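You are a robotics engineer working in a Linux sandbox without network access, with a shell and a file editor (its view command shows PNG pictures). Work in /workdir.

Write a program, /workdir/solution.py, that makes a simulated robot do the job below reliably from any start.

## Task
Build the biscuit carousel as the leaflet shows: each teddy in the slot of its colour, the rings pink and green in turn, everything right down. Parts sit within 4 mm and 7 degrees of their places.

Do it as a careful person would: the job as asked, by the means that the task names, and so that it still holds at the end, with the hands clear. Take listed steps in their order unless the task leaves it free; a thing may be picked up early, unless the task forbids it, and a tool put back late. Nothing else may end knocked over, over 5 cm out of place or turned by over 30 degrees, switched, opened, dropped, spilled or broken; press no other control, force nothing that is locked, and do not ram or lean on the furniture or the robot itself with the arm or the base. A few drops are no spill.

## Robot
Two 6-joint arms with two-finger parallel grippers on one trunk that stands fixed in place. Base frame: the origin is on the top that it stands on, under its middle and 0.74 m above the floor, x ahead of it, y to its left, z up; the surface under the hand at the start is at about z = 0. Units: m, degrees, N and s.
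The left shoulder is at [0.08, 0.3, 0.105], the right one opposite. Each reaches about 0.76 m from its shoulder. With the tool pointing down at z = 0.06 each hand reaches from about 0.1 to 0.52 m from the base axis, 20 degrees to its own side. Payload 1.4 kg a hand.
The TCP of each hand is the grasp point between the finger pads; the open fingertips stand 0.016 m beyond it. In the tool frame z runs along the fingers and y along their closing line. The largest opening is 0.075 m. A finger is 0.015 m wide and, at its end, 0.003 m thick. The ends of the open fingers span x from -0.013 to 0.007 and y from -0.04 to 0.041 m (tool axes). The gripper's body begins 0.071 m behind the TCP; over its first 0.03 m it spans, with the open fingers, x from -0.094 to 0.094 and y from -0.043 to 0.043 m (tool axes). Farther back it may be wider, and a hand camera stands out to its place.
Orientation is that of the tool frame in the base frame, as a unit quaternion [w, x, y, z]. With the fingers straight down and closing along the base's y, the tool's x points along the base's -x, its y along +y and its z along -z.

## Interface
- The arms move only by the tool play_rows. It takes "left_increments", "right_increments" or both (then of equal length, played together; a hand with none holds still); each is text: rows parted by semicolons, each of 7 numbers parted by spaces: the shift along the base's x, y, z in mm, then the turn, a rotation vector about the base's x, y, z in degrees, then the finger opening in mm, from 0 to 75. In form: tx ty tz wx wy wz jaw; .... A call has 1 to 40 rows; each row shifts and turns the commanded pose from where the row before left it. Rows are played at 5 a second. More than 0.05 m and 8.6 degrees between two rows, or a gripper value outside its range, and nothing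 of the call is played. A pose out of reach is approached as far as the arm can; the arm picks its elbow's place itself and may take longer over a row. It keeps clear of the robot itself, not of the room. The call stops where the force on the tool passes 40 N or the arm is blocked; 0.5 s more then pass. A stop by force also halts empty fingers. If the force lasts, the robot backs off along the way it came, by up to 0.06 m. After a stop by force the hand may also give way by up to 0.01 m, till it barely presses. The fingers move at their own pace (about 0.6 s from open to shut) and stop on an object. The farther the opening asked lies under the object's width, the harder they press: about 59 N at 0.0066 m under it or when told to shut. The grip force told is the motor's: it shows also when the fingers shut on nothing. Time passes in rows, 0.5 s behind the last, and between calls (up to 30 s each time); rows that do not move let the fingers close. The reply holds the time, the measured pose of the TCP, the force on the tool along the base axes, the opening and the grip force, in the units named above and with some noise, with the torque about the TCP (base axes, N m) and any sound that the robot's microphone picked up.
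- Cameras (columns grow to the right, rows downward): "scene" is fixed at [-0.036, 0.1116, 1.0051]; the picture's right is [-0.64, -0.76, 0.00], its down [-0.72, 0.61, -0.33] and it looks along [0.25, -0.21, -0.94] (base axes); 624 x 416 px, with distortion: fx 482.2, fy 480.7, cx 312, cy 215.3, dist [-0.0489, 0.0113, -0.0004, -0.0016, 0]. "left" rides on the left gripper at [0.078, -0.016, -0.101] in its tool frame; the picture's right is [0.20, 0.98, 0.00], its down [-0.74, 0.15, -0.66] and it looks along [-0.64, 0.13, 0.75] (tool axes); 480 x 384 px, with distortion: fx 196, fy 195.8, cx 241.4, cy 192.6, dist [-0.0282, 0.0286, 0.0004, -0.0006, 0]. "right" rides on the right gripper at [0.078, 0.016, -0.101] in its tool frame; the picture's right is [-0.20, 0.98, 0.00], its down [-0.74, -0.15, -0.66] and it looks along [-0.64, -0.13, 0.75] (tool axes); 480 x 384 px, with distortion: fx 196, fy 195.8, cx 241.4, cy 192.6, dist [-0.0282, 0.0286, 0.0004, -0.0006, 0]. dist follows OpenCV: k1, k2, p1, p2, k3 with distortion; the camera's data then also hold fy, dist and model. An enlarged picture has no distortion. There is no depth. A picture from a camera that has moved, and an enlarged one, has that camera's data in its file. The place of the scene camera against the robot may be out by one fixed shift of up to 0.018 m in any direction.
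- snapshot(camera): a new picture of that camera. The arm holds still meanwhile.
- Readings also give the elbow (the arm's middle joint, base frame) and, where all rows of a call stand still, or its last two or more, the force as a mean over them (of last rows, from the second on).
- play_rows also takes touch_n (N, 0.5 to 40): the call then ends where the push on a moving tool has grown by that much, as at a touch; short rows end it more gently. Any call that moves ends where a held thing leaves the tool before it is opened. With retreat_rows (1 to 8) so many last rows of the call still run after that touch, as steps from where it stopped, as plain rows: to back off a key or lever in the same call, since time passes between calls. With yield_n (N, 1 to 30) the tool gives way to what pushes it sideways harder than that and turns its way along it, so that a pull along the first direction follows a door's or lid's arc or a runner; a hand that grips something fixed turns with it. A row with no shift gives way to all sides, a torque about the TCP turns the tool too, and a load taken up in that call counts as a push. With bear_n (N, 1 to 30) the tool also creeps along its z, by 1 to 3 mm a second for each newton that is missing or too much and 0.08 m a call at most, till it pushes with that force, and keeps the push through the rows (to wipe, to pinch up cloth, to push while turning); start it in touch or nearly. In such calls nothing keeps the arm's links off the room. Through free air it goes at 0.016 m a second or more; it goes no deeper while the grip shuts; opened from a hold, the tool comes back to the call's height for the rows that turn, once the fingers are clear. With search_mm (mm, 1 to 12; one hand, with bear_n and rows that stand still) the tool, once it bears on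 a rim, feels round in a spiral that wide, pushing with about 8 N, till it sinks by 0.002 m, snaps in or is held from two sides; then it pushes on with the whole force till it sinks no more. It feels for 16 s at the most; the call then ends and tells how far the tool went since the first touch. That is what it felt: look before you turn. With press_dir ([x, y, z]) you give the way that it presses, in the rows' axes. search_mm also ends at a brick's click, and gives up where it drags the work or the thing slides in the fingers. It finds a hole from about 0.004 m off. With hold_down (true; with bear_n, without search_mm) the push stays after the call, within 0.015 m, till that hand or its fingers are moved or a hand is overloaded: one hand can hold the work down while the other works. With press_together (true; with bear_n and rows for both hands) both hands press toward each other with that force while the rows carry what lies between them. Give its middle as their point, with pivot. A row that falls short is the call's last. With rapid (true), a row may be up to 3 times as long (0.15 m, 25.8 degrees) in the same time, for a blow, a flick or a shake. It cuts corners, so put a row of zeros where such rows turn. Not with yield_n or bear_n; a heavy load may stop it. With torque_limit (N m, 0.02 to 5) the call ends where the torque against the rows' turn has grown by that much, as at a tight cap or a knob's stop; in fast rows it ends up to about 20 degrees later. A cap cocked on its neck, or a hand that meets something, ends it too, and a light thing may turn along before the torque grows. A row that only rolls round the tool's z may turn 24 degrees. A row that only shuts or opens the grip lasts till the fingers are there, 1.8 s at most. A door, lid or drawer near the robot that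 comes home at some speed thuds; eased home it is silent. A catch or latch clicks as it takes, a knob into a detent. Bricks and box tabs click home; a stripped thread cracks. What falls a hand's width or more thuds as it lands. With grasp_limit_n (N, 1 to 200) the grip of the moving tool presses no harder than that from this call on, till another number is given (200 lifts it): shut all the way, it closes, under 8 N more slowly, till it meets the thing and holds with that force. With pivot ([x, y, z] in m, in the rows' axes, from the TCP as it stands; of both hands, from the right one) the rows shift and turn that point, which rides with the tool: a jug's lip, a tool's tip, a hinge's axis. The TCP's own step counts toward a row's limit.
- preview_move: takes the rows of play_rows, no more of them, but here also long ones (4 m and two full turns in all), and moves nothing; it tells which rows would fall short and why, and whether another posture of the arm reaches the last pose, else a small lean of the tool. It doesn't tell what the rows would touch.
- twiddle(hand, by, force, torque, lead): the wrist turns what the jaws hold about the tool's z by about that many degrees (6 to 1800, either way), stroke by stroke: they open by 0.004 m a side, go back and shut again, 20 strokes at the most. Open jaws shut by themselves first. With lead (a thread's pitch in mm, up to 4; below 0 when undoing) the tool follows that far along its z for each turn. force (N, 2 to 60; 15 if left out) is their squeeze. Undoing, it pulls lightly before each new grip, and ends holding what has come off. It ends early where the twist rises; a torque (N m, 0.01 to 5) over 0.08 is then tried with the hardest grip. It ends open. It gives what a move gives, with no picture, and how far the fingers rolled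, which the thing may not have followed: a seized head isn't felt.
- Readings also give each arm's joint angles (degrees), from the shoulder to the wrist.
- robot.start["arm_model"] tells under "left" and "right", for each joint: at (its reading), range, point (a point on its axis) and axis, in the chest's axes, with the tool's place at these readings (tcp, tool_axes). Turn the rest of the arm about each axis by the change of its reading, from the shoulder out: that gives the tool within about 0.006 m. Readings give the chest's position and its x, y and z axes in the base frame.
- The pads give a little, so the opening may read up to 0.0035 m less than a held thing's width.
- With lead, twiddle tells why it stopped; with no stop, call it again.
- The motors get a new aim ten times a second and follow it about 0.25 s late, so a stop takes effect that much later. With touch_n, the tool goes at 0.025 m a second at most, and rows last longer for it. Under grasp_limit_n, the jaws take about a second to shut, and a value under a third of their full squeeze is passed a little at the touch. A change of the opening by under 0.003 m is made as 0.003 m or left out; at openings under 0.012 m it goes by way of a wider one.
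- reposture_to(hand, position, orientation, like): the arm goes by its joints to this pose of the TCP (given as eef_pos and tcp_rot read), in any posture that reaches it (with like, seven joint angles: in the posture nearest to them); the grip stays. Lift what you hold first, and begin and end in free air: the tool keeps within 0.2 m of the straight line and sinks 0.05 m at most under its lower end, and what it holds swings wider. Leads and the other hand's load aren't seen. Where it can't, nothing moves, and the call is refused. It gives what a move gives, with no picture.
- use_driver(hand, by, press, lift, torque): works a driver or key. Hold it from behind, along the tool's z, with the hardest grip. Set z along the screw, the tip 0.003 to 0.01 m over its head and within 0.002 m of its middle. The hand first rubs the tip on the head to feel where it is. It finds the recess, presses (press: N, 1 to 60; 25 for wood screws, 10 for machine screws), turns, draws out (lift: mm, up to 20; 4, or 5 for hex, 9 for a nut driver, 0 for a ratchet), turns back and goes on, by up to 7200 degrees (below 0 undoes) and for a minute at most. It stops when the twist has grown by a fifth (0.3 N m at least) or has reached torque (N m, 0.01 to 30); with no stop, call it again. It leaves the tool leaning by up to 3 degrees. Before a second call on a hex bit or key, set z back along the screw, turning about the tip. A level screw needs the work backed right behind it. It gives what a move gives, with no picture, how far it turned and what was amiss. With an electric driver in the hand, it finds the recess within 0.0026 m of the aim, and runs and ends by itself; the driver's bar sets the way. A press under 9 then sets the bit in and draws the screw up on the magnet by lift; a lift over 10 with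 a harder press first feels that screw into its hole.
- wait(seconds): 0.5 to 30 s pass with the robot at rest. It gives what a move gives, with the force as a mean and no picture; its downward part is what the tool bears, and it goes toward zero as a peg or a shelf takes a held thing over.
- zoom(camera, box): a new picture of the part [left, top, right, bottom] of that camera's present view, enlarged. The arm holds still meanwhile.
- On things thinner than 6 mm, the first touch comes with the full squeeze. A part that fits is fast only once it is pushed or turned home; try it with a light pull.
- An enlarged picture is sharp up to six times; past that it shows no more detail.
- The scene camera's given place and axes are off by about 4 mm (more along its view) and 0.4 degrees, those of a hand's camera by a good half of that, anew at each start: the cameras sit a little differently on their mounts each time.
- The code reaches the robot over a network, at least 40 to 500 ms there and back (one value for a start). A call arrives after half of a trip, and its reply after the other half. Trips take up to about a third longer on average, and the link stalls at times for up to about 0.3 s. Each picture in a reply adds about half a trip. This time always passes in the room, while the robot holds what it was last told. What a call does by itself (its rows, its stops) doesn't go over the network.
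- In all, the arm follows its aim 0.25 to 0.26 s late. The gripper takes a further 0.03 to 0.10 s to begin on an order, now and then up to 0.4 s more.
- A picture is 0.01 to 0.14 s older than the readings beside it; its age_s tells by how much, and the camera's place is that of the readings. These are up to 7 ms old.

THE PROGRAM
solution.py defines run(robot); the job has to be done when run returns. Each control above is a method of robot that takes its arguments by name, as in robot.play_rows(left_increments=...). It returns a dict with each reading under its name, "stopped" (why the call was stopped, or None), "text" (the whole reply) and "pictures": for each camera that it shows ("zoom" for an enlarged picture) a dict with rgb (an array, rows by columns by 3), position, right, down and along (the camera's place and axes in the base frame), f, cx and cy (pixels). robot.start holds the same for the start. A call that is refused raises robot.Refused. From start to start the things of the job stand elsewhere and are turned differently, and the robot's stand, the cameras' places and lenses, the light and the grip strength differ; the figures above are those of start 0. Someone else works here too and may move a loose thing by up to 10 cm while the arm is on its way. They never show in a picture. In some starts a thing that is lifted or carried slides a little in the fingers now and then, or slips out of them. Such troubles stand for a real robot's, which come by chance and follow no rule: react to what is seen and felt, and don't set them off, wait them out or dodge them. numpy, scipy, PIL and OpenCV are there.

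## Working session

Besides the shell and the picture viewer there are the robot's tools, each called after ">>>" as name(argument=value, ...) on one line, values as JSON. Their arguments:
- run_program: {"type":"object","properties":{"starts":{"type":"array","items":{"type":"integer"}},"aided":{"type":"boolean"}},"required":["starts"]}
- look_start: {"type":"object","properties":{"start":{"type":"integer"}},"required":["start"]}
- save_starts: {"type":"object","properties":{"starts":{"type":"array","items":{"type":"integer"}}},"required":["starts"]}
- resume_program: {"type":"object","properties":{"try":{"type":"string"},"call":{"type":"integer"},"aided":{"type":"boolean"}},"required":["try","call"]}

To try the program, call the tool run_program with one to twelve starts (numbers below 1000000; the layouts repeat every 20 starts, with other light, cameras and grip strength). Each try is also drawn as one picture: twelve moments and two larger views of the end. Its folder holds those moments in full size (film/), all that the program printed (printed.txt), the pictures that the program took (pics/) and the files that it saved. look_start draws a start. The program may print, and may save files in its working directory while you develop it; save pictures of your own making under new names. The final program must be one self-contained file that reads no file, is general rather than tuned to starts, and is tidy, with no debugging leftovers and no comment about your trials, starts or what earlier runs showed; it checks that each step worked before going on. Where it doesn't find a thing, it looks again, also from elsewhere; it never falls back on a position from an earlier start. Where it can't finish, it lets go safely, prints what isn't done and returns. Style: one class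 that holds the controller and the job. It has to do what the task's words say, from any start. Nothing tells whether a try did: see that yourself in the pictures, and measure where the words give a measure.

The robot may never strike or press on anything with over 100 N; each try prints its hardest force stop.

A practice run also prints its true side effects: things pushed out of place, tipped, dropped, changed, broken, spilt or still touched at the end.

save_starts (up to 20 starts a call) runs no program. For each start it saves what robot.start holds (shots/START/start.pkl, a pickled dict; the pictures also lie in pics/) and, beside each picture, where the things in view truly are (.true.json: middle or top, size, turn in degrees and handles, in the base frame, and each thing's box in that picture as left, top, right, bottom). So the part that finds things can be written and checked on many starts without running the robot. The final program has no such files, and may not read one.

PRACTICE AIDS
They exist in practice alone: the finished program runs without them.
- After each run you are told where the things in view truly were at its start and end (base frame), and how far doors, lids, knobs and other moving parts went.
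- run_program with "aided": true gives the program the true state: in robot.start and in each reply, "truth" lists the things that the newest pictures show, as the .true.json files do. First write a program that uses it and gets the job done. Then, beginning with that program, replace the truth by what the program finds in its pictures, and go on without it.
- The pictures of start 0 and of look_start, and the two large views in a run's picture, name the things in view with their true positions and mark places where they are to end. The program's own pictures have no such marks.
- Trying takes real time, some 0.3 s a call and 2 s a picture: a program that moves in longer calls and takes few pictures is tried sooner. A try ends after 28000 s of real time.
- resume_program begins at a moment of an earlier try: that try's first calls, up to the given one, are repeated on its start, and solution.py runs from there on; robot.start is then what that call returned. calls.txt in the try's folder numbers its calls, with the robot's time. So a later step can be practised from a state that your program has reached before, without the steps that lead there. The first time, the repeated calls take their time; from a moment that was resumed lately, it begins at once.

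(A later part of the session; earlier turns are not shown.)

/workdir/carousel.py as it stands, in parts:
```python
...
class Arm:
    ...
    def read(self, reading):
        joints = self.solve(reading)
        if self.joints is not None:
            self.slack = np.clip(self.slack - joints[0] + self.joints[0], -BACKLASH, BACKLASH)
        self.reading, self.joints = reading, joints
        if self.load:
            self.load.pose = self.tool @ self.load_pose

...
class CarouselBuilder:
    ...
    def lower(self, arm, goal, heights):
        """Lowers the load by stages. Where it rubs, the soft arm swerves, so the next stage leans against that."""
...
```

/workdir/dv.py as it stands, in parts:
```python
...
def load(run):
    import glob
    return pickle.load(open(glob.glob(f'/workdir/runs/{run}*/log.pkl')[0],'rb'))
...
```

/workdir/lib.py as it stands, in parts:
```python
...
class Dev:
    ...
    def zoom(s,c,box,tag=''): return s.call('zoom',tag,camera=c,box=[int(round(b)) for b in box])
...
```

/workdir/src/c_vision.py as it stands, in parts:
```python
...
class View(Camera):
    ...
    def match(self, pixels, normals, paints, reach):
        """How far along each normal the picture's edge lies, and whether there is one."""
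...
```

```bash
cd /workdir && cat harness.py && cat st.py && cat dv.py && cat mb5.py mb6.py
```

```text
"""dev harness: logs robot calls and views"""
import sys, pickle, time, traceback, glob, numpy as np, cv2
import carousel as C, dv
from carousel import *
from dv import show
class Logged:
    def __init__(s,robot): s.r=robot; s.start=robot.start; s.Refused=robot.Refused; s.log=[]; s.t=0; s.n=0; s.truth=None; s.last={}
    def __getattr__(s,name):
        f=getattr(s.r,name)
        def g(**kw):
            r=f(**kw); s.n+=1; s.t=r.get('time_s',s.t); s.truth=r.get('truth',s.truth)
            if name!='zoom': s.last=r
            if r.get('stopped'): print('   STOPPED',r['stopped'])
            for line in r['text'].split('\n'):
                if 'sound' in line.lower() or 'heard' in line.lower(): print('   SOUND',line[:200])
            for k in r:
                if 'reach' in k and name=='play_rows': print('   SHORT',k,r[k])
            s.log.append(dict(name=name,kw=kw,r={k:v for k,v in r.items() if k!='pictures'})); return r
        return g
def brief(ts): return [(t.kind,t.colour,t.pose.copy()) for t in ts if t.kind not in('fixture','arm')]
class Dev(C.CarouselBuilder):
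    def __init__(s,robot,resume=None):
        if resume:
            st=pickle.load(open(glob.glob('/workdir/runs/%s*/state_%d.pkl'%resume)[0],'rb')); start=st.pop('start0'); s.__dict__.update(st); s.robot=Logged(robot); s.robot.n=resume[1]; s.robot.start=start
            for t in s.things():
                if t.kind!='fixture': t.shape=shape_of(t.kind,t.colour)
            s.__dict__.setdefault('vacated',[])
            for a in s.arms: a.__dict__.setdefault('failed_at',[]); a.__dict__.setdefault('grasp_limit',200); a.__dict__.setdefault('grip',None); a.__dict__.setdefault('taken_from',None)
            for a,b in zip(s.seats,[x for y in leaflet_steps() for x in y]): a.pose,a.depth=b.pose,b.depth
        else: super().__init__(Logged(robot))
        s.views=[]; s.moves=[]; s.t0=time.time(); s.tag=''
        fit0=C.fit
        def fit(views,things,freedoms,others=(),*a,**k):
            r=fit0(views,things,freedoms,others,*a,**k); s.lastfit=(views,things,others,r); s.fits=getattr(s,'fits',[])[-3:]+[r]; return r
        C.fit=fit
    def say(s,*a): print('[%d t%.0f]'%(s.robot.n,s.robot.t),*a,flush=True)
    def checkpoint(s):
        st={k:v for k,v in s.__dict__.items() if k not in('robot','views','moves','lastfit','fits')}; st['start0']=s.robot.start
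        pickle.dump(st,open('state_%d.pkl'%s.robot.n,'wb')); s.say('checkpoint')
    def play(s,arm,path,in_touch=False):
        q0=arm.joints; l0=arm.solve(arm.command)-q0
        try: super().play(arm,path,in_touch)
        finally: s.moves.append(dict(n=s.robot.n,arm=arm.name,q0=q0,l0=l0,path=np.array(path),q=arm.joints,touch=in_touch))
    def glide(s,arm,goal,speed=8,in_touch=False):
        a=arm.tool; super().glide(arm,goal,speed,in_touch)
        if arm.load and speed<8: print('     %s%s miss'%('T' if in_touch else 'g',(goal[:3,3]-a[:3,3]).round(1)),(apply(arm.tool,arm.load_pose[:3,3])-apply(goal,arm.load_pose[:3,3])).round(1),'Fz',s.robot.last[arm.name+'_force'][2],'sq',arm.squeeze)
    def look(s,arm,centre,radius):
        view=super().look(arm,centre,radius)
        view.rec=dict(n=s.robot.n,arm=arm.name,tag=s.tag,pose=view.pose,f=view.focal,c=view.middle,rgb=cv2.imencode('.png',view.rgb)[1],joints=arm.joints,slack=arm.slack,centre=centre,radius=radius,
            errors=arm.errors,tools=[(a.tool,a.width) for a in s.arms],things=brief(s.things()),racks=[(r.pose,r.shape.blocks[0]) for r in s.racks],truth=s.robot.truth)
        s.views.append(view.rec); return view
    def true(s,thing):
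        T=[t for t in s.robot.truth or [] if thing.kind in t['name']]
        if not T: return ''
        t=min(T,key=lambda t:length(np.array(t['centre'])*1000-thing.centre)); return 'TRUE %s yaw %s tilt %s'%(np.array(t['centre'])*1000,t['yaw'],t['tilt'])
    def locate(s,part,view,aside=()):
        was=part.pose; s.best=0
        try: super().locate(part,view,aside)
        finally:
            s.say(' locate v%d'%(len(s.views)-1),part.kind,'like %.2f'%s.best,part.centre.round(1),'moved',show(inverse(was)@part.pose),s.true(part)); view.rec['fitted']=(view.pose,brief([part]))
    def settle_part(s,*a):
        r=super().settle_part(*a); s.best=max(getattr(s,'best',0),r); a[0].likes=getattr(a[0],'likes',[])+[round(r,2)]
        if len(a[0].likes)==2: s.checked=getattr(s,'checked',[])+[a[0]]; a[1].rec['fitted']=(a[1].pose,brief([a[0]]))
        return r
    def err(s,p):
        import lay
        T=[np.array(t['centre'])*1000 for v in s.views[-1:]+s.views[:40] for t in v['truth'] or [] if p.kind in t['name']]
        return min([length(t-p.centre) for t in T]+[999])
    def take_stock(s,arm,view,*a):
        n=len(s.loose); k=len(s.views)-1; s.checked=[]; super().take_stock(arm,view,*a); view.rec['fitted']=(view.pose,brief(s.loose[n:]))
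        s.say('stock v%d'%k,*['%s%s %s %s e%.0f;'%('' if p in s.loose else 'NO ',p.kind,' '.join(map(str,p.likes)),p.foot[:2].round(),s.err(p)) for p in s.checked])
    def calibrate(s):
        super().calibrate(); s.say('CAL',show(s.base.pose),s.true(s.base),*['\n   %s %s'%(np.degrees(a.errors[:6]).round(1),a.errors[16:19].round()) for a in s.arms])
    def move_base(s,f):
        s.say('MOVEBASE',show(inverse(s.base.pose)@f),s.true(s.base)); super().move_base(f)
    def sight(s,seat,part,arm):
        was=part.pose; r=None; s.fits=[]; s.lastfit=None; k=len(s.views); held=part is arm.load
        try: r=super().sight(seat,part,arm); return r
        finally:
          if s.lastfit:
            views,things,others,res=s.lastfit; F=arm.tool@PAD if part is arm.load else pose(part.centre)
            for v in views: v.rec['fitted']=(v.pose,brief(things))
            s.views[k].update(held=held,was=was,seat=s.seats.index(seat) if seat in s.seats else -1,count=len(s.views)-k)
            s.say(' sight v%d'%(len(s.views)-2),part.kind,*['%.2f/%d %.2f/%d;'%(q.share(things[0]),q.expected[things[0]],q.share(things[1]),q.expected[things[1]]) for q in s.fits],'part',show(inverse(F)@part.pose@inverse(was)@F),'base',r and show(inverse(s.base.pose)@r[0]),s.true(part))
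    def grip(s,arm,*a):
        n=s.robot.n; super().grip(arm,*a); s.say(' held width %.1f force %s steps %d'%(arm.width,arm.squeeze,s.robot.n-n))
    def watching_posts(s,p):
        r=super().watching_posts(p); s.say('PLAN',p.seat,p.arm.name,'cost %.0f tilt %.0f width %d short %d posts %d'%(p.cost,angle(p.grasp[:3,2],-Z),p.grip.width,p.short,len(r))); s.tag=str(p.seat); return r
    def aim(s,p):
        g=super().aim(p); s.say('   above',(apply(p.arm.tool,p.arm.load_pose[:3,3])-apply(g,p.arm.load_pose[:3,3])).round(1)); return g
    def complete(s,seat):
        s.checkpoint(); super().complete(seat)
    def survey(s,seat):
        n=s.robot.n; super().survey(seat)
        if s.robot.n>n+10: s.checkpoint()
    def recover(s):
        s.say('RECOVER',[(a.name,str(a.load),a.squeeze,round(a.width,1)) for a in s.arms]); super().recover()
    def inspect(s,*a):
        ap=C.apart
        def apart(a,b):
            r=ap(a,b)
            if sys._getframe(1).f_code.co_name=='inspect': s.say(' INSPECT',np.round(r,1))
            return r
        C.apart=apart
        try: return super().inspect(*a)
        finally: C.apart=ap
    def save(s): pickle.dump(dict(start=s.robot.start,log=s.robot.log,views=s.views,moves=s.moves,errors=[a.errors for a in s.arms]),open('log.pkl','wb'))
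_init=C.View.__init__
def init(self,picture,*a,**k): _init(self,picture,*a,**k); self.rgb=picture['rgb']
C.View.__init__=init
def main(robot,f,resume=None,cls=Dev):
    import sys,contextlib
    with open('dev.txt','w') as out, contextlib.redirect_stdout(out):
        d=cls(robot,resume)
        try: f(d)
        except Exception: print(traceback.format_exc()[-1500:])
        finally: d.say('real %.0f s'%(time.time()-d.t0)); d.save()
    print('placed',sum(bool(s.part) for s in d.seats),'retries',open('dev.txt').read().count('Trying again'),'real %.0f'%(time.time()-d.t0))
"""load a checkpoint for offline planning"""
from harness import *
def state(run,n,cls=C.CarouselBuilder):
    st=pickle.load(open(glob.glob('/workdir/runs/%s*/state_%d.pkl'%(run,n))[0],'rb')); st.pop('start0'); s=cls.__new__(cls); s.__dict__.update(st)
    s.__dict__.setdefault('vacated',[])
    for t in s.things():
        if t.kind!='fixture': t.shape=shape_of(t.kind,t.colour)
    return s
"""dev drawing helpers for carousel views"""
import numpy as np, cv2, pickle
import carousel as C
from mont import montage
np.set_printoptions(precision=2,suppress=True,linewidth=170)
def picpose(p):
    R=np.c_[p['right'],p['down'],p['along']]; u,_,v=np.linalg.svd(R); return C.pose(np.array(p['position'])*1000,u@v)
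def overlay(view,things,others=(),up=1,crop=None,gamma=0.7,match=True):
    im=(255*(np.clip(view.colours,0,255)/255.)**gamma).astype(np.uint8)
    im=cv2.resize(im,None,fx=up,fy=up,interpolation=cv2.INTER_CUBIC)
    for t in things:
        P,n,pa=view.edges(t,[*things,*others,*view.robot])
        if not len(P): continue
        uv=view.project(C.apply(t.pose,P)); sc=view.scale(t.centre); off,found=view.match(uv,n,pa,max(2,0.8*sc)); noise=np.hypot(0.4,0.2*sc)
        for u,o,f in zip(uv,off,found):
            col=(0,255,255) if (f and abs(o)<2.5*noise) or not match else (255,0,0)
            q=(u+0.5)*up-0.5; cv2.circle(im,(int(q[0]*16),int(q[1]*16)),14,col,-1,cv2.LINE_AA,4)
    if crop is not None:
        c=((view.project(crop[0])+0.5)*up).astype(int); r=crop[1]
        im=cv2.copyMakeBorder(im,r,r,r,r,cv2.BORDER_CONSTANT); c=np.clip(c,0,view.size*up).astype(int); im=im[c[1]:c[1]+2*r,c[0]:c[0]+2*r]
    return im
def show(T): v=C.to_twist(T); return np.r_[v[:3],np.degrees(v[3:])].round(1)
def load(run):
    import glob
    return pickle.load(open(glob.glob(f'/workdir/runs/{run}*/log.pkl')[0],'rb'))
def mkview(L,k,robot=True):
    v=L['views'][k]; rgb=cv2.imdecode(v['rgb'],1)
    view=C.View(dict(rgb=rgb,f=v['f'],cx=v['c'][0],cy=v['c'][1]),v['pose']); view.rgb=rgb
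    if robot:
        for name,(tool,w) in zip(('left','right'),v['tools']): view.robot+=C.Arm(name,L['start']).bodies(tool,w)
    return view
def raw(L,ks,cols=4,scale=1,name='m'):
    ks=[k for k in ks if k<len(L['views'])]
    montage([cv2.imdecode(L['views'][k]['rgb'],1) for k in ks],cols,name,['%d n%d %s %s'%(k,L['views'][k]['n'],L['views'][k]['arm'][0],L['views'][k]['tag']) for k in ks],scale)
def fitted(run,ks,cols=3,up=1,name='m',dots=True):
    L=load(run) if isinstance(run,str) else run; ims=[]; ks=[k for k in ks if k<len(L['views'])]
    for k in ks:
        r=L['views'][k]; v=mkview(L,k); P,T=r.get('fitted',(v.pose,[])); v.pose=P; T=[C.Thing(*t) for t in T]
        others=[o for o in (C.Thing(*t) for t in r['things']) if not any(o.kind==t.kind and C.length(o.centre-t.centre)<15 for t in T)]
        ims.append(overlay(v,T if dots else [],others,up=up)[::-1,::-1])
    montage(ims,cols,name,['%d n%d %s'%(k,L['views'][k]['n'],L['views'][k]['arm'][0]) for k in ks])
"""true / false meringue candidates from the surveys"""
import glob,pickle,sys
from dv import *
from carousel import *
import lay
out=[]
for run in sorted(glob.glob('runs/03[45]_start*')):
    L=pickle.load(open(run+'/log.pkl','rb')); n=int(run.split('start')[1]); txt=open(run+'/dev.txt').read()
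    T=np.array([np.array(t['centre'])*1000 for v in L['views'] for t in v['truth'] or [] if 'meringue' in t['name']]).reshape(-1,3)
    c,yaw,_=sorted(lay.truth(n)['meringue'],key=lambda a:a[0][1])[-1]; F=shift(*c[:2],17)@turn(Z,yaw+90)
    T=np.r_[T,[apply(F,(0,-50*k,0)) for k in range(4)]]
    for k,v in enumerate(L['views']):
        f=v.get('fitted',(0,[]))[1]
        if len(f)==1 and f[0][0]=='meringue' and v['radius']<35 and 'locate v%d '%k not in txt:
            view=mkview(L,k); t=Thing(*f[0]); e=length(T-t.centre).min()
            if 8<e<25: continue
            others=[Thing(*x) for x in v['things']]
            out.append(dict(run=run,k=k,true=e<=8,pose=t.pose,view=(v['rgb'],v['f'],v['c'],v['pose']),others=v['things'],robot=[(b.pose,b.shape) for b in view.robot][:0]))
pickle.dump(out,open('/tmp/mb5.pkl','wb')); print(len(out),sum(o['true'] for o in out))
import pickle
from dv import *
from carousel import *
R=[]
for o in pickle.load(open('/tmp/mb5.pkl','rb')):
    rgb,f,c,P=o['view']; view=View(dict(rgb=cv2.imdecode(rgb,1),f=f,cx=c[0],cy=c[1]),P); t=Thing('meringue','pale',o['pose']); others=[Thing(*x) for x in o['others']]
    r=fit([view],[t],[Freedom(t,pose(t.foot),spread(10,10,1.5,.5,.5,.01))],others,(1.2,0.8))
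    pts,nor,pa=view.edges(t,others); px=view.project(apply(t.pose,pts)); sc=view.scale(t.centre)
    if len(pts)<20: continue
    mid=view.project(t.centre); inner=mid+(px-mid)[:,None]*np.linspace(.15,.85,8)[:,None]; outer=px[:,None]+nor[:,None]*np.array([2,4,6])[:,None]*sc
    W=view.soft_layers[PAINTS.index('white')]; lum=np.log(view.colours.mean(2)+6)
    off,found=view.match(px,nor,pa,3*sc)
    R.append((o['true'],r.share(t),view.contrasts(t,np.zeros((1,3)),others)[0],np.percentile(sample(W,inner),10),sample(W,outer).mean(),sample(lum,inner).mean()-sample(lum,outer).mean(),sample(lum,inner).std(),np.mean(found&(abs(off)<1.1*sc)),sample(view.layers[PALE],inner).std(),*t.foot[:2]))
R=np.array(R); pickle.dump(R,open('/tmp/mb6.pkl','wb')); np.set_printoptions(linewidth=200)
for j,name in enumerate('share contrast white10 whiteout dlum lumstd wide palestd'.split(),1):
    print('%-9s'%name,'T',np.percentile(R[R[:,0]==1,j],[0,5,25,50,95]),'F',np.percentile(R[R[:,0]==0,j],[5,50,75,90,97,100]))
print((R[:,0]==1).sum(),(R[:,0]==0).sum()); F=R[R[:,0]==0]; print(F[np.argsort(-F[:,1])[:14],1:])
```

```bash
cd /workdir && ls runs | tail -20 && grep -n "Trying\|Stopping\|Error" runs/035_start14/dev.txt | head -20; sed -n 1,70p runs/035_start14/dev.txt | cut -c1-220
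```

```text
032_start8
033_start6
034_start0
034_start10
034_start13
034_start2
034_start5
034_start8
035_start0
035_start1
035_start11
035_start12
035_start13
035_start14
035_start15
035_start3
035_start4
035_start6
035_start7
035_start9
31:Trying again: the right arm stopped: stopped in row 15 (right hand): the held thing left the tool; the commanded pose is now the measured one.
99:Trying again: the pink ring does not go in.
160:Trying again: the pink ring does not go in.
244:Trying again: the green ring does not go in.
303:Trying again: the green ring does not go in.
363:Trying again: the green ring does not go in.
421:Trying again: the green ring does not go in.
444:Trying again: the green ring does not sit in its seat.
509:Trying again: the green ring does not go in.
511:Stopping: the green ring could not be placed.
[44 t148] CAL [350.4 -50.1   0.    0.    0.    4.5] TRUE [350. -50.  65.] yaw -85.0 tilt 0 
   [ 0.4 -0.2 -0.6 -0.2  2.2 -0.6] [ 2.  4. -1.] 
   [ 0.6 -0.3 -0.1  0.9  2.6  1.7] [ 6.  2. -1.]
[44 t148] checkpoint
[56 t154] stock v18 teddy 0.68 0.67 [407. 114.] e8; teddy 0.71 0.73 [406. 236.] e5; teddy 0.68 0.81 [405. 175.] e5; teddy 0.71 0.73 [406. 297.] e6; ring 0.83 0.94 [333. 124.] e2; ring 0.92 0.94 [333. 206.] e2; pole 0.81 
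[62 t169] stock v29 roof 0.91 0.93 [ 389. -303.] e999; meringue 0.86 0.99 [ 263. -323.] e1; meringue 0.81 0.91 [ 264. -272.] e1; meringue 0.76 0.99 [ 259. -372.] e2;
[67 t175] stock v34 ring 0.95 0.98 [284. 329.] e2; ring 0.81 1.0 [160.  67.] e180; ring 0.82 0.93 [243. 248.] e2;
[70 t182] stock v38 NO meringue 0.66 0.68 [ 21. -10.] e324;
[72 t188] stock v40
[75 t195] stock v41 meringue 0.76 0.76 [ 263. -220.] e4;
[77 t200] stock v43
[80 t213] stock v44
[83 t217] stock v45 pole 0.62 0.65 [471. 157.] e4;
[83 t217] checkpoint
[83 t217] PLAN pink ring right cost 13 tilt 45 width 41 short 8 posts 3
[89 t249]  locate v47 ring like 0.95 [157.6  66.5   7.3] moved [-2.4 -0.5  0.1  0.3  0.2  0. ] TRUE [331. 123.  16.] yaw -90.0 tilt 0
[91 t252]  locate v48 ring like 0.96 [158.2  66.1   7.2] moved [ 0.6 -0.5 -0.1  0.  -0.   0. ] TRUE [331. 123.  16.] yaw -90.0 tilt 0
[94 t256]  locate v49 ring like 0.86 [158.   65.9   7.6] moved [-0.3 -0.1  0.4  0.1  0.  -0. ] TRUE [331. 123.  16.] yaw -90.0 tilt 0
[96 t260]  held width 39.4 force 7.3 steps 1
[101 t271]  sight v50 ring 0.79/250 0.93/298; part [-0.5 -0.2  0.3  0.2  0.3  0.6] base [-0.3 -0.9 -1.5 -0.1  0.1 -0.2] TRUE [331. 123.  16.] yaw -90.0 tilt 0
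[101 t271]    above [ -0.3   2.2 118.6]
     g[ 0.3 -2.  -8.5] miss [-0.6 -0.4 -0.2] Fz 0.8 sq 6.7
[104 t273]  sight v52 ring 0.80/249 0.94/313; part [ 0.9 -0.5  0.3  0.5  0.1  0.5] base [-0.2 -1.4 -1.3 -0.2 -0.  -0.1] TRUE [331. 123.  16.] yaw -90.0 tilt 0
[104 t273]    above [ -0.7  -0.6 108.7]
     g[ 0.4  0.3 -1.8] miss [-0.6  0.1 -0.8] Fz 1.1 sq 6.9
     T[ 0.5 -0.1 -6.2] miss [ 0.9  0.4 -0.5] Fz 1.5 sq 6.9
     T[-0.9 -0.3 -4. ] miss [ 1.   0.5 -0.3] Fz 0.0 sq 6.7
     T[-1.1 -0.5 -4.2] miss [-0.3 -0.1 -2.7] Fz 1.2 sq 7.1
     T[ 0.3 -0.  -1.9] miss [-1.1  0.5 -0.2] Fz 0.1 sq 6.6
   STOPPED stopped in row 15 (right hand): the held thing left the tool; the commanded pose is now the measured one
Trying again: the right arm stopped: stopped in row 15 (right hand): the held thing left the tool; the commanded pose is now the measured one.
[110 t284] RECOVER [('left', 'None', 0.0, 75.0), ('right', 'pink ring', 0.1, 29.0)]
[122 t308] stock v54 ring 0.96 0.98 [351. -51.] e176;
[122 t308] PLAN pink ring left cost 15 tilt 45 width 41 short 0 posts 3
[127 t325]  locate v56 ring like 0.98 [332.4 123.   16. ] moved [-0.7 -0.9  0.8 -0.1 -0.1  0. ] TRUE [331. 123.  16.] yaw -90.0 tilt 0
[129 t329]  locate v57 ring like 0.97 [332.8 123.2  15.9] moved [ 0.4  0.2 -0.1  0.  -0.1 -0. ] TRUE [331. 123.  16.] yaw -90.0 tilt 0
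[132 t332]  locate v58 ring like 0.90 [332.6 123.5  16.3] moved [-0.2  0.4  0.3  0.1 -0.1 -0. ] TRUE [331. 123.  16.] yaw -90.0 tilt 0
[134 t336]  held width 41.6 force 9.9 steps 1
[138 t342]  sight v59 ring 0.78/282 0.89/258; part [-0.  -0.1  0.6  0.1  0.3 -0.6] base [-0.5 -1.5 -1.9  0.1  0.2  0. ] TRUE [350. -48. 154.] yaw -145.0 tilt 1
[138 t342]    above [ -0.5   2.5 117.9]
     g[ 0.2 -2.4 -8. ] miss [-1.4  0.8 -0.7] Fz 0.8 sq 9.8
[141 t345]  sight v61 ring 0.78/277 0.89/265; part [ 0.2 -0.7 -0.2 -0.2  0.   0.2] base [-0.2 -1.2 -2.4  0.2  0.1  0.2] TRUE [348. -50. 146.] yaw -145.0 tilt 0
[141 t345]    above [ -2.4   0.4 109.8]
     g[ 2.  -0.1 -2.8] miss [-1.1 -0.  -2.8] Fz 1.6 sq 9.5
     g[1.  0.1 2.8] miss [-0.2  2.1 -2.1] Fz -1.8 sq 9.7
     g[ 0.2 -2.   2.1] miss [ 1.4 -0.   2.1] Fz -1.7 sq 9.9
     g[-1.4  0.  -2.1] miss [-1.7 -0.1 -1.4] Fz 0.9 sq 9.3
     T[ 1.6  0.2 -5.6] miss [ 0.8  0.4 -1.5] Fz -0.3 sq 9.0
     T[-0.8 -0.3 -3. ] miss [ 0.1 -0.8 -0.4] Fz 0.4 sq 9.8
     T[-0.1  0.7 -4.1] miss [ 0.3 -0.6  0.9] Fz 1.1 sq 9.9
     T[-0.2  0.6 -5.4] miss [-0.1 -1.1 -1.1] Fz 1.2 sq 10.0
     T[  0.    1.1 -86.9] miss [ 4.8 -6.1 16.1] Fz 7.9 sq 9.8
[152 t361]  sight v63 ring 0.72/231 0.81/276; part [ 0.6 -1.  -2.1  0.4  2.6 -0.3] base [ 1.4 -4.6 -2.8  0.1  0.1 -0. ] TRUE [354. -55.  52.] yaw -144.0 tilt 0
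[152 t361]    above [ 0.3 -1.1 15.9]
[155 t366] MOVEBASE [ 2.2 -5.  -2.1  0.1  0.1  0. ] TRUE [353. -54.  65.] yaw -86.0 tilt 0
[155 t366]  sight v65 ring 0.78/277 0.91/245; part [-0.1  0.6  0.1  0.   0.   0.1] base [ 0.   0.  -2.1  0.1  0.1 -0. ] TRUE [353. -55. 154.] yaw -144.0 tilt 0
[155 t366]    above [  0.5  -0.5 117.9]
     g[-0.5  0.6 -8. ] miss [-1.   0.2  1.3] Fz 1.5 sq 10.7
[158 t368]  sight v67 ring 0.76/276 0.90/261; part [ 0.2 -0.6 -0.4  0.3 -0.   0.4] base [-0.4 -0.2 -2.2  0.1  0.1  0. ] TRUE [351. -54. 147.] yaw -145.0 tilt 1
[158 t368]    above [ -1.4   0.5 111.5]
     g[ 0.8 -1.8 -4.5] miss [ 0.4  0.8 -2.1] Fz 0.4 sq 10.1
     g[-0.4 -0.7  2.1] miss [ 0.8 -0.  -0.2] Fz -2.1 sq 10.2
     T[-0.7  0.1 -6.8] miss [-1.7 -2.   1.5] Fz 0.8 sq 10.2
     T[ 1.6  2.  -6. ] miss [ 1.3  1.3 -3.9] Fz -0.9 sq 10.3
     T[-1.2 -1.2 -0.6] miss [ 0.4  0.2 -1.5] Fz 0.2 sq 10.2
     T[-0.4 -0.1 -3. ] miss [ 0.6 -0.1  0.8] Fz 0.1 sq 10.2
     T[ -0.5   0.  -88.8] miss [ 5.5 -6.2 15.9] Fz 6.6 sq 10.7
[167 t382] MOVEBASE [ 1.8 -5.8 -2.8  0.1  0.1 -0.5] TRUE [356. -60.  65.] yaw -86.0 tilt 0
[167 t382]  sight v69 ring 0.75/235 0.81/273; part [ 0.2 -0.8 -1.6  0.1  2.9 -0.5] base [ 0.  -0.  -2.8  0.1  0.1 -0. ] TRUE [357. -61.  52.] yaw -144.0 tilt 0
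[167 t382]    above [ 0.5 -1.  15.8]
```

```bash
cd /workdir && export OMP_NUM_THREADS=1 OPENBLAS_NUM_THREADS=1 && cat > mg.py <<'E'
import glob,pickle,sys,re
import numpy as np
for run in sorted(glob.glob('runs/%s_start*'%sys.argv[1])):
    L=pickle.load(open(run+'/log.pkl','rb')); txt=open(run+'/dev.txt').read().split('\n'); kind=None
    for line in txt:
        if 'PLAN' in line: kind=line.split()[4]; arm=line.split()[5]
        m=re.match(r'\[(\d+) t\d+\]  held width (\S+) force (\S+) steps (\d+)',line)
        if m and kind=='meringue':
            n,k=int(m[1]),int(m[4]); seq=L['log'][n-k:n]
            print(run[5:],arm[0],' '.join('%.1f%s'%(e['r'][arm+'_gripper_width']*1000,'(%.1f)'%e['r'][arm+'_grasp_force'] if e['r'][arm+'_grasp_force']>0.6 else '') for j,e in enumerate(seq) if j%2==0))
E
python3 mg.py '03[45]'; ls /tmp/mb5.pkl /tmp/mb6.pkl; python3 mb6.py
```

```text
034_start10 r 24.6 23.7 23.1(3.4)
034_start10 r 24.1 23.2(0.9) 23.0(3.8)
034_start10 r 23.9 23.0 22.5(3.1)
034_start10 r 24.4 23.5 22.5(1.1) 22.0(3.1)
034_start2 r 24.7 23.5 22.8 22.3(3.7)
034_start2 r 24.2 23.3 23.3 23.3 22.6(2.1) 22.1(3.5)
034_start2 r 24.2 23.3 22.6(1.8) 22.1(3.6)
034_start2 r 24.2 23.3 22.6(1.8) 22.1(4.1)
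034_start5 r 24.2 23.0 22.6(2.0) 22.4(4.3)
034_start5 r 24.3 23.4 22.7(1.9) 22.6(3.7)
034_start5 r 24.3 23.5 23.4 22.7(2.0) 22.6(3.8)
034_start5 r 24.5 23.5 23.5 23.5 23.5 23.5 23.5 23.5 23.5 23.5 23.5 23.5 23.5 23.5 23.5 23.5 23.5 23.5 23.5 23.5 23.5 23.5 23.5 23.5 23.5 23.5 23.5 23.5 23.5 23.5 23.5 23.5 23.5 23.5 23.5 23.5 23.5 23.5 23.5 23.5 23.5 23.5 23.5 23.5 23.5 23.5 23.5 23.5 23.5 23.5 23.5 23.5 23.5 23.5 23.5 23.5 23.5 23.5 23.5 23.5 23.5 23.5 23.5 23.5 23.5 23.5 23.5 23.5 23.5 23.5 23.5 23.5 23.5 23.5 23.5 23.5 23.5 23.5 23.5 23.5 23.5 23.5 23.5 23.5 23.5 23.5 23.5 23.5 23.5 23.5 23.5 23.5 23.5 23.5 23.5 23.5 23.5 23.5 23.5 23.5 23.5 23.5 23.5 23.5 23.5 23.5 23.5 23.5 23.5 23.5 23.5 23.5 23.5 23.5 23.5 23.5 23.5 23.5 23.5 23.5 23.5 23.5 23.5 23.5 23.5 23.5 23.5 23.5 23.5 23.5 23.5 23.5 23.5 23.5 22.7(1.5) 22.6(4.1)
034_start8 l 23.7 22.9 22.5(2.6)
034_start8 l 24.4 23.3 22.7(1.5) 22.3(3.2)
034_start8 r 24.6 23.5(0.7) 23.5 23.5 23.1(1.6) 22.7(4.3)
034_start8 l 23.9 23.1 22.3(2.6)
035_start0 r 24.1 23.0 22.4(0.8) 21.8(3.2)
035_start0 r 24.6 23.8 22.7 22.4(2.9)
035_start11 r 24.4 23.4 22.6 22.1(3.2)
035_start11 r 24.2 24.2 24.2 24.2 24.2 24.2 24.2 24.2 24.2
035_start11 r 24.2 24.2 24.2 24.2 24.2 24.2 24.2 24.2 24.2
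035_start11 r 24.2 24.2 24.2 24.2 23.4(1.2) 22.9(3.1)
035_start11 r 23.9 22.9 22.4(2.3) 20.8(7.0)
035_start11 r 23.9 23.1(1.1) 22.9(3.4)
035_start12 r 24.1 23.1 22.4 21.8(3.0)
035_start12 r 23.8 23.8 23.8 23.8 23.8 23.8 23.8 23.8 23.8
035_start12 r 23.8 23.8 23.8 23.8 23.8 23.8 23.8 23.8 23.8
035_start12 r 23.8 23.8 23.8 23.8 23.8 23.8 23.8 23.8 23.8
035_start12 r 23.8 23.8 23.8 23.8 23.8 23.8 23.8 23.8 23.8
035_start12 r 23.8 23.8 23.8 23.8 23.8 23.8 23.8 23.8 23.8
035_start12 r 23.8 23.8 23.8 23.8 23.8 23.8 23.8 23.8 23.8
035_start13 r 24.5 23.6 22.5 22.0(1.8) 21.6(4.1)
035_start15 r 23.8 23.2(1.8) 22.8(3.9)
035_start15 r 23.8 23.2(1.7) 22.8(4.3)
035_start15 l 24.0 23.0 22.4(1.3) 21.8(3.7)
035_start15 r 23.8 22.8 22.4(2.1) 22.0(3.6)
035_start4 r 24.1 23.0 22.3(2.0) 22.3(4.1)
035_start4 r 24.5 24.5 24.5 24.5 24.5 24.5 24.5 24.5 24.5
035_start4 r 24.5 24.5 24.5 24.5 24.5 24.5 24.5 24.5 24.5
035_start4 r 24.5 24.5 24.5 24.5 24.5 24.5 24.5 24.5 24.5
035_start4 r 24.5 24.5 24.5 24.5 24.5 24.5 24.5 24.5 24.5
035_start4 r 24.5 24.5 24.5 24.5 24.5 24.5 24.5 24.5 24.5
035_start4 r 24.5 24.5 24.5 24.5 24.5 24.5 24.5 24.5 24.5
035_start6 r 24.1 23.1 22.5(3.3)
035_start6 r 24.4 23.6(1.0) 22.9 22.1 20.8 19.9 18.9 17.8
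035_start6 r 23.8 22.9(0.7) 22.5(3.1)
035_start6 r 24.4 23.6 23.6 23.6 23.6 23.6 23.6 23.6 23.6
035_start6 r 24.4 23.4 22.3 21.6(0.7) 21.3(3.7)
035_start6 r 24.3 23.2 22.2 21.1 20.4 19.9(3.4)
035_start7 r 24.4 23.5 22.5 22.0(2.4) 21.8(3.8)
035_start7 r 23.8 22.7(0.7) 22.4(2.6) 21.5(8.8)
035_start7 r 24.4 23.4 22.6(1.0) 22.2(3.1)
035_start7 r 24.1 23.1 22.5(1.4) 22.2(3.6)
/tmp/mb5.pkl
/tmp/mb6.pkl
share     T [0.6  0.76 0.96 0.99 1.  ] F [0.49 0.72 0.8  0.85 0.89 0.97]
contrast  T [0.3  0.38 0.47 0.57 0.96] F [0.13 0.4  0.53 0.61 0.72 0.86]
white10   T [0.8 1.  1.  1.  1. ] F [0.   0.5  0.61 0.87 1.   1.  ]
whiteout  T [0.71 0.98 1.   1.   1.  ] F [0.21 0.47 0.62 0.72 0.82 1.  ]
dlum      T [-0.2  -0.09 -0.04  0.01  0.25] F [-0.34 -0.06  0.09  0.23  0.31  0.54]
lumstd    T [0.08 0.11 0.15 0.16 0.2 ] F [0.07 0.22 0.36 0.44 0.63 0.69]
wide      T [0.44 0.63 0.88 0.94 1.  ] F [0.32 0.49 0.59 0.66 0.76 0.97]
palestd   T [0.05 0.08 0.11 0.14 0.18] F [0.14 0.38 1.06 1.16 1.34 1.39]
95 138
[[   0.97    0.86    1.      1.      0.24    0.16    0.97    0.1   284.17 -424.38]
 [   0.95    0.85    1.      1.     -0.01    0.14    0.89    0.07  288.61 -322.94]
 [   0.94    0.77    1.      1.      0.09    0.13    0.87    0.08  286.53 -373.63]
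 [   0.91    0.33    0.76    0.67   -0.34    0.03    0.74    0.16   34.1   -23.85]
 [   0.89    0.61    0.52    0.77   -0.25    0.17    0.72    0.39   22.28    6.87]
 [   0.88    0.51    0.      0.8    -0.62    0.35    0.56    1.06  377.42  -58.05]
 [   0.87    0.55    0.      0.23    0.07    0.24    0.76    1.11  372.29  -49.92]
 [   0.87    0.31    0.6     0.48    0.02    0.29    0.47    0.36   89.22  250.13]
 [   0.86    0.36    0.58    0.7     0.11    0.45    0.5     0.52  -10.49  -32.2 ]
 [   0.86    0.56    0.48    0.47   -0.09    0.23    0.55    0.69    3.16  -93.09]
 [   0.86    0.52    0.46    0.56   -0.31    0.46    0.54    0.53  -44.9   -25.3 ]
 [   0.86    0.52    0.59    0.63    0.53    0.27    0.58    0.45    1.09  -67.95]
 [   0.85    0.48    0.43    0.71   -0.3     0.29    0.68    0.47   20.51   -9.72]
 [   0.85    0.56    0.49    0.37   -0.21    0.13    0.55    0.34   37.76 -266.85]]
```

```bash
cd /workdir && export OMP_NUM_THREADS=1 OPENBLAS_NUM_THREADS=1 && cat > mg2.py <<'E'
import glob,pickle,sys,re
import numpy as np
for run,which in (('runs/035_start6',(1,3)),('runs/035_start11',(1,4)),('runs/035_start7',(1,)),('runs/035_start12',(0,1))):
    L=pickle.load(open(run+'/log.pkl','rb')); txt=open(run+'/dev.txt').read().split('\n'); kind=None; c=-1
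    for line in txt:
        if 'PLAN' in line: kind=line.split()[4]; arm=line.split()[5]
        m=re.match(r'\[(\d+) t\d+\]  held width (\S+) force (\S+) steps (\d+)',line)
        if m and kind=='meringue':
            c+=1
            if c not in which: continue
            n,k=int(m[1]),int(m[4]); seq=L['log'][n-k-1:n][:9]
            print(run[5:],n,' '.join('%s>%.1f(%.1f,dt%.1f)'%(e['kw'][arm+'_increments'].split()[-1][:-1],e['r'][arm+'_gripper_width']*1000,e['r'][arm+'_grasp_force'],e['r']['time_s']-p['r'].get('time_s',0)) for p,e in zip(seq,seq[1:])))
E
python3 mg2.py; grep -n "PLAN pale" runs/035_start6/dev.txt | head -3; awk '/PLAN pale/{c++} c==2' runs/035_start6/dev.txt | cut -c1-230 | head -12; ls runs/035_start6 | head -30; grep -i -n "broke" -r runs/035_start6/*.txt | head
```

```text
035_start6 569 24.20>24.4(0.0,dt1.3) 27.20>27.4(0.1,dt1.0) 23.80>23.6(1.0,dt1.6) 26.40>26.6(0.1,dt1.0) 23.00>22.9(0.1,dt1.5) 25.70>26.0(0.0,dt1.6) 22.40>22.1(0.2,dt1.5) 24.90>25.0(0.1,dt1.5)
035_start6 659 24.20>24.4(0.1,dt1.3) 27.20>27.4(0.0,dt1.5) 23.80>23.6(0.0,dt1.6) 26.40>26.6(0.0,dt1.5) 23.00>23.6(0.0,dt1.1) 26.40>26.6(0.2,dt1.6) 23.00>23.6(0.0,dt1.5) 26.40>26.6(0.0,dt1.5)
035_start11 581 24.20>24.2(0.0,dt1.0) 27.00>27.3(0.0,dt0.8) 23.70>24.2(0.1,dt0.8) 27.00>27.3(0.0,dt0.8) 23.70>24.2(0.0,dt1.3) 27.00>27.3(0.0,dt0.8) 23.70>24.2(0.0,dt0.8) 27.00>27.3(0.0,dt1.3)
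035_start11 688 24.20>23.9(0.0,dt1.0) 26.70>27.0(0.1,dt1.3) 23.40>22.9(0.0,dt1.2) 25.70>26.0(0.2,dt1.4) 22.40>22.4(2.3,dt1.3) 25.20>25.5(0.1,dt1.3) 21.90>20.8(7.0,dt1.2)
035_start7 743 24.20>23.8(0.0,dt1.1) 26.60>26.7(0.0,dt1.5) 23.10>22.7(0.7,dt1.0) 25.50>25.7(0.0,dt1.0) 22.10>22.4(2.6,dt1.5) 25.20>25.4(0.0,dt1.5) 21.80>21.5(8.8,dt1.5)
035_start12 683 24.20>24.1(0.1,dt1.0) 26.90>27.2(0.1,dt0.8) 23.60>23.1(0.1,dt1.3) 25.90>26.2(0.0,dt1.3) 22.60>22.4(0.6,dt1.4) 25.20>25.2(0.0,dt1.3) 21.60>21.8(3.0,dt1.3)
035_start12 736 24.20>23.8(0.1,dt1.0) 26.60>26.9(0.1,dt1.4) 23.30>23.8(0.1,dt1.3) 26.60>26.9(0.0,dt1.4) 23.30>23.8(0.1,dt0.8) 26.60>26.9(0.1,dt0.8) 23.30>23.8(0.1,dt0.8) 26.60>26.9(0.0,dt1.3)
320:[510 t964] PLAN pale meringue right cost 15 tilt 24 width 22 short 0 posts 3
342:[543 t1020] PLAN pale meringue right cost 16 tilt 24 width 22 short 0 posts 3
353:[588 t1098] PLAN pale meringue right cost 16 tilt 24 width 22 short 0 posts 3
[543 t1020] PLAN pale meringue right cost 16 tilt 24 width 22 short 0 posts 3
[548 t1034]  locate v205 meringue like 0.85 [ 260.7 -373.8   16.5] moved [ 0.2 -1.1 -0.1  0.1 -0.1 -0. ] TRUE [ 259. -372.   17.] yaw -93.0 tilt 0
[550 t1038]  locate v206 meringue like 0.80 [ 259.7 -373.9   17. ] moved [-1.  -0.1  0.5 -0.1 -0.   0. ] TRUE [ 259. -372.   17.] yaw -93.0 tilt 0
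[553 t1042]  locate v207 meringue like 0.80 [ 259.6 -373.8   17.4] moved [-0.1  0.1  0.4  0.1  0.  -0. ] TRUE [ 259. -372.   17.] yaw -93.0 tilt 0
[569 t1065]  held width 17.8 force 0.1 steps 15
Trying again: the pale meringue is not in the fingers.
[569 t1065] RECOVER [('left', 'None', 0.0, 75.0), ('right', 'pale meringue', 0.1, 17.8)]
[580 t1085] stock v208 NO meringue 0.68 0.69 [ 259. -373.] e1; NO meringue 0.69 0.68 [ 263. -373.] e7;
[584 t1092] stock v211 NO meringue 0.73 0.65 [ 264. -375.] e8; NO meringue 0.66 0.6 [ 259. -372.] e1;
[588 t1098] stock v214 NO meringue 0.65 0.6 [ 260. -372.] e1; NO meringue 0.68 0.56 [ 262. -374.] e6;
[588 t1098] checkpoint
calls.txt
dev.txt
film
film.png
log.pkl
pics
printed.txt
solution.py
state_101.pkl
state_133.pkl
state_164.pkl
state_195.pkl
state_228.pkl
state_263.pkl
state_294.pkl
state_323.pkl
state_355.pkl
state_387.pkl
state_417.pkl
state_43.pkl
state_450.pkl
state_479.pkl
state_510.pkl
state_543.pkl
state_588.pkl
state_620.pkl
state_632.pkl
state_68.pkl
state_706.pkl
```

```bash
cd /workdir && sed -n 552,560p runs/035_start6/calls.txt | cut -c1-200; cat > solution.py <<'E'
import numpy as np
def run(robot):
    def f(w,lim=200):
        r=robot.play_rows(right_increments='0.000 0.000 0.000 0.000 0.000 0.000 %.3f'%w,grasp_limit_n=lim)
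        print('%.1f>%.1f(%.1f) F%s'%(w,r['right_gripper_width']*1000,r['right_grasp_force'],r['right_force']),r['stopped'] or '',[l for l in r['text'].split('\n') if 'sound' in l.lower()], [(t['centre'],t['tilt'],t.get('size')) for t in r.get('truth',[]) if 'meringue' in t['name'] and abs(t['centre'][1]+.372)<.02])
        return r['right_gripper_width']*1000
    w=f(24.2); robot.zoom(camera='right',box=[160,150,320,278])
    w=f(35)
    robot.zoom(camera='right',box=[160,150,320,278])
E
```

```text
552 1042.0 s play_rows
553 1042.3 s zoom
554 1044.3 s play_rows
555 1045.6 s play_rows
556 1046.6 s play_rows
557 1048.2 s play_rows
558 1049.2 s play_rows
559 1050.7 s play_rows
560 1052.3 s play_rows
```

>>> resume_program(try="035_start6", call=554, aided=true)

```text
start 6: the program ran to its end; ended at 1048 s after 4 calls; force stops 0; side effects: none; picture: runs/036_start6/film.png
truly, at the start (base frame, m): carousel base middle [0.358, -0.052, 0.065], turned -95.0 degrees; carousel teddy middle [0.401, 0.175, 0.042], turned -90.0 degrees; striped sugar pole middle [0.466, 0.301, 0.067], turned -90.0 degrees; meringue middle [0.267, -0.222, 0.017], turned -93.0 degrees; carousel teddy middle [0.401, 0.295, 0.042], turned -90.0 degrees; striped sugar pole middle [0.466, 0.253, 0.067], turned -90.0 degrees; meringue middle [0.265, -0.272, 0.017], turned -93.0 degrees; carousel teddy middle [0.401, 0.115, 0.042], turned -90.0 degrees; striped sugar pole middle [0.466, 0.205, 0.067], turned -90.0 degrees; meringue middle [0.262, -0.322, 0.017], turned -93.0 degrees; carousel teddy middle [0.401, 0.235, 0.042], turned -90.0 degrees; striped sugar pole middle [0.466, 0.157, 0.067], turned -90.0 degrees; meringue middle [0.259, -0.372, 0.017], turned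 -93.0 degrees; ring biscuit middle [0.331, 0.287, 0.016], turned -90.0 degrees; ring biscuit middle [0.331, 0.205, 0.016], turned -90.0 degrees; ring biscuit middle [0.333, 0.101, 0.016], turned 30.0 degrees
truly, at the end (base frame, m): carousel base middle [0.356, -0.051, 0.065], turned -95.0 degrees; carousel teddy middle [0.299, -0.046, 0.047], turned -95.0 degrees; striped sugar pole middle [0.395, -0.097, 0.067], turned -147.0 degrees; meringue middle [0.401, -0.012, 0.129], turned -126.0 degrees; carousel teddy middle [0.351, -0.109, 0.047], turned 175.0 degrees; striped sugar pole middle [0.402, -0.012, 0.067], turned -140.0 degrees; meringue middle [0.265, -0.272, 0.017], turned -93.0 degrees; carousel teddy middle [0.414, -0.056, 0.047], turned -95.0 degrees; striped sugar pole middle [0.318, -0.005, 0.067], turned -124.0 degrees; meringue middle [0.262, -0.322, 0.017], turned -93.0 degrees; carousel teddy middle [0.361, 0.007, 0.047], turned -5.0 degrees; striped sugar pole middle [0.31, -0.09, 0.067], turned -124.0 degrees; meringue middle [0.257, -0.372, 0.017], turned -93.0 degrees; ring biscuit middle [0.356, -0.052, 0.068], turned -141.0 degrees; ring biscuit middle [0.356, -0.052, 0.052], turned -140.0 degrees; ring biscuit middle [0.356, -0.05, 0.036], turned -21.0 degrees
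24.2>24.4(0.1) F[-0.3, -1.0, 1.2]  [] [([0.257, -0.372, 0.017], 0, [0.024, 0.024, 0.026])]
35.0>35.5(0.0) F[-0.3, -0.6, 0.0]  [] [([0.257, -0.372, 0.017], 0, [0.024, 0.024, 0.026])]
```

```bash
cd /workdir && cat > solution.py <<'E'
import numpy as np
def run(robot):
    def f(w,lim=200):
        r=robot.play_rows(right_increments='0.000 0.000 0.000 0.000 0.000 0.000 %.3f'%w,grasp_limit_n=lim)
        print('%.1f>%.1f(%.1f) t%.1f F%s'%(w,r['right_gripper_width']*1000,r['right_grasp_force'],r['time_s'],r['right_force']),r['stopped'] or '',[l for l in r['text'].split('\n') if 'sound' in l.lower()])
        return r['right_gripper_width']*1000
    for w in (24.2,27.2,23.8): f(w)
E
```

```text
(no output)
```

>>> resume_program(try="035_start6", call=554, aided=true)

```text
start 6: the program ran to its end; ended at 1048 s after 3 calls; force stops 0; side effects: cr kiss3 is still touched; picture: runs/037_start6/film.png
truly, at the start (base frame, m): carousel base middle [0.358, -0.052, 0.065], turned -95.0 degrees; carousel teddy middle [0.401, 0.175, 0.042], turned -90.0 degrees; striped sugar pole middle [0.466, 0.301, 0.067], turned -90.0 degrees; meringue middle [0.267, -0.222, 0.017], turned -93.0 degrees; carousel teddy middle [0.401, 0.295, 0.042], turned -90.0 degrees; striped sugar pole middle [0.466, 0.253, 0.067], turned -90.0 degrees; meringue middle [0.265, -0.272, 0.017], turned -93.0 degrees; carousel teddy middle [0.401, 0.115, 0.042], turned -90.0 degrees; striped sugar pole middle [0.466, 0.205, 0.067], turned -90.0 degrees; meringue middle [0.262, -0.322, 0.017], turned -93.0 degrees; carousel teddy middle [0.401, 0.235, 0.042], turned -90.0 degrees; striped sugar pole middle [0.466, 0.157, 0.067], turned -90.0 degrees; meringue middle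 [0.259, -0.372, 0.017], turned -93.0 degrees; ring biscuit middle [0.331, 0.287, 0.016], turned -90.0 degrees; ring biscuit middle [0.331, 0.205, 0.016], turned -90.0 degrees; ring biscuit middle [0.333, 0.101, 0.016], turned 30.0 degrees
truly, at the end (base frame, m): carousel base middle [0.356, -0.051, 0.065], turned -95.0 degrees; carousel teddy middle [0.299, -0.046, 0.047], turned -95.0 degrees; striped sugar pole middle [0.395, -0.097, 0.067], turned -147.0 degrees; meringue middle [0.401, -0.012, 0.129], turned -126.0 degrees; striped sugar pole middle [0.402, -0.012, 0.067], turned -140.0 degrees; meringue middle [0.265, -0.272, 0.017], turned -93.0 degrees; carousel teddy middle [0.414, -0.056, 0.047], turned -95.0 degrees; striped sugar pole middle [0.318, -0.005, 0.067], turned -124.0 degrees; meringue middle [0.262, -0.322, 0.017], turned -93.0 degrees; striped sugar pole middle [0.31, -0.09, 0.067], turned -124.0 degrees; meringue middle [0.257, -0.371, 0.017], turned -94.0 degrees; carousel roof middle [0.356, -0.051, 0.133], turned -95.0 degrees; lined tin middle [0.351, -0.302, 0.005], turned -93.0 degrees; peg board middle [0.366, 0.205, 0.012], turned -90.0 degrees; carousel leaflet middle [0.614, -0.055, 0.133], turned -90.0 degrees
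24.2>24.4(0.1) t1045.6 F[-0.3, -1.0, 1.2]  []
27.2>27.4(0.1) t1046.6 F[0.3, -0.5, 0.6]  []
23.8>23.6(0.1) t1048.2 F[0.3, 0.3, -0.2]  []
```

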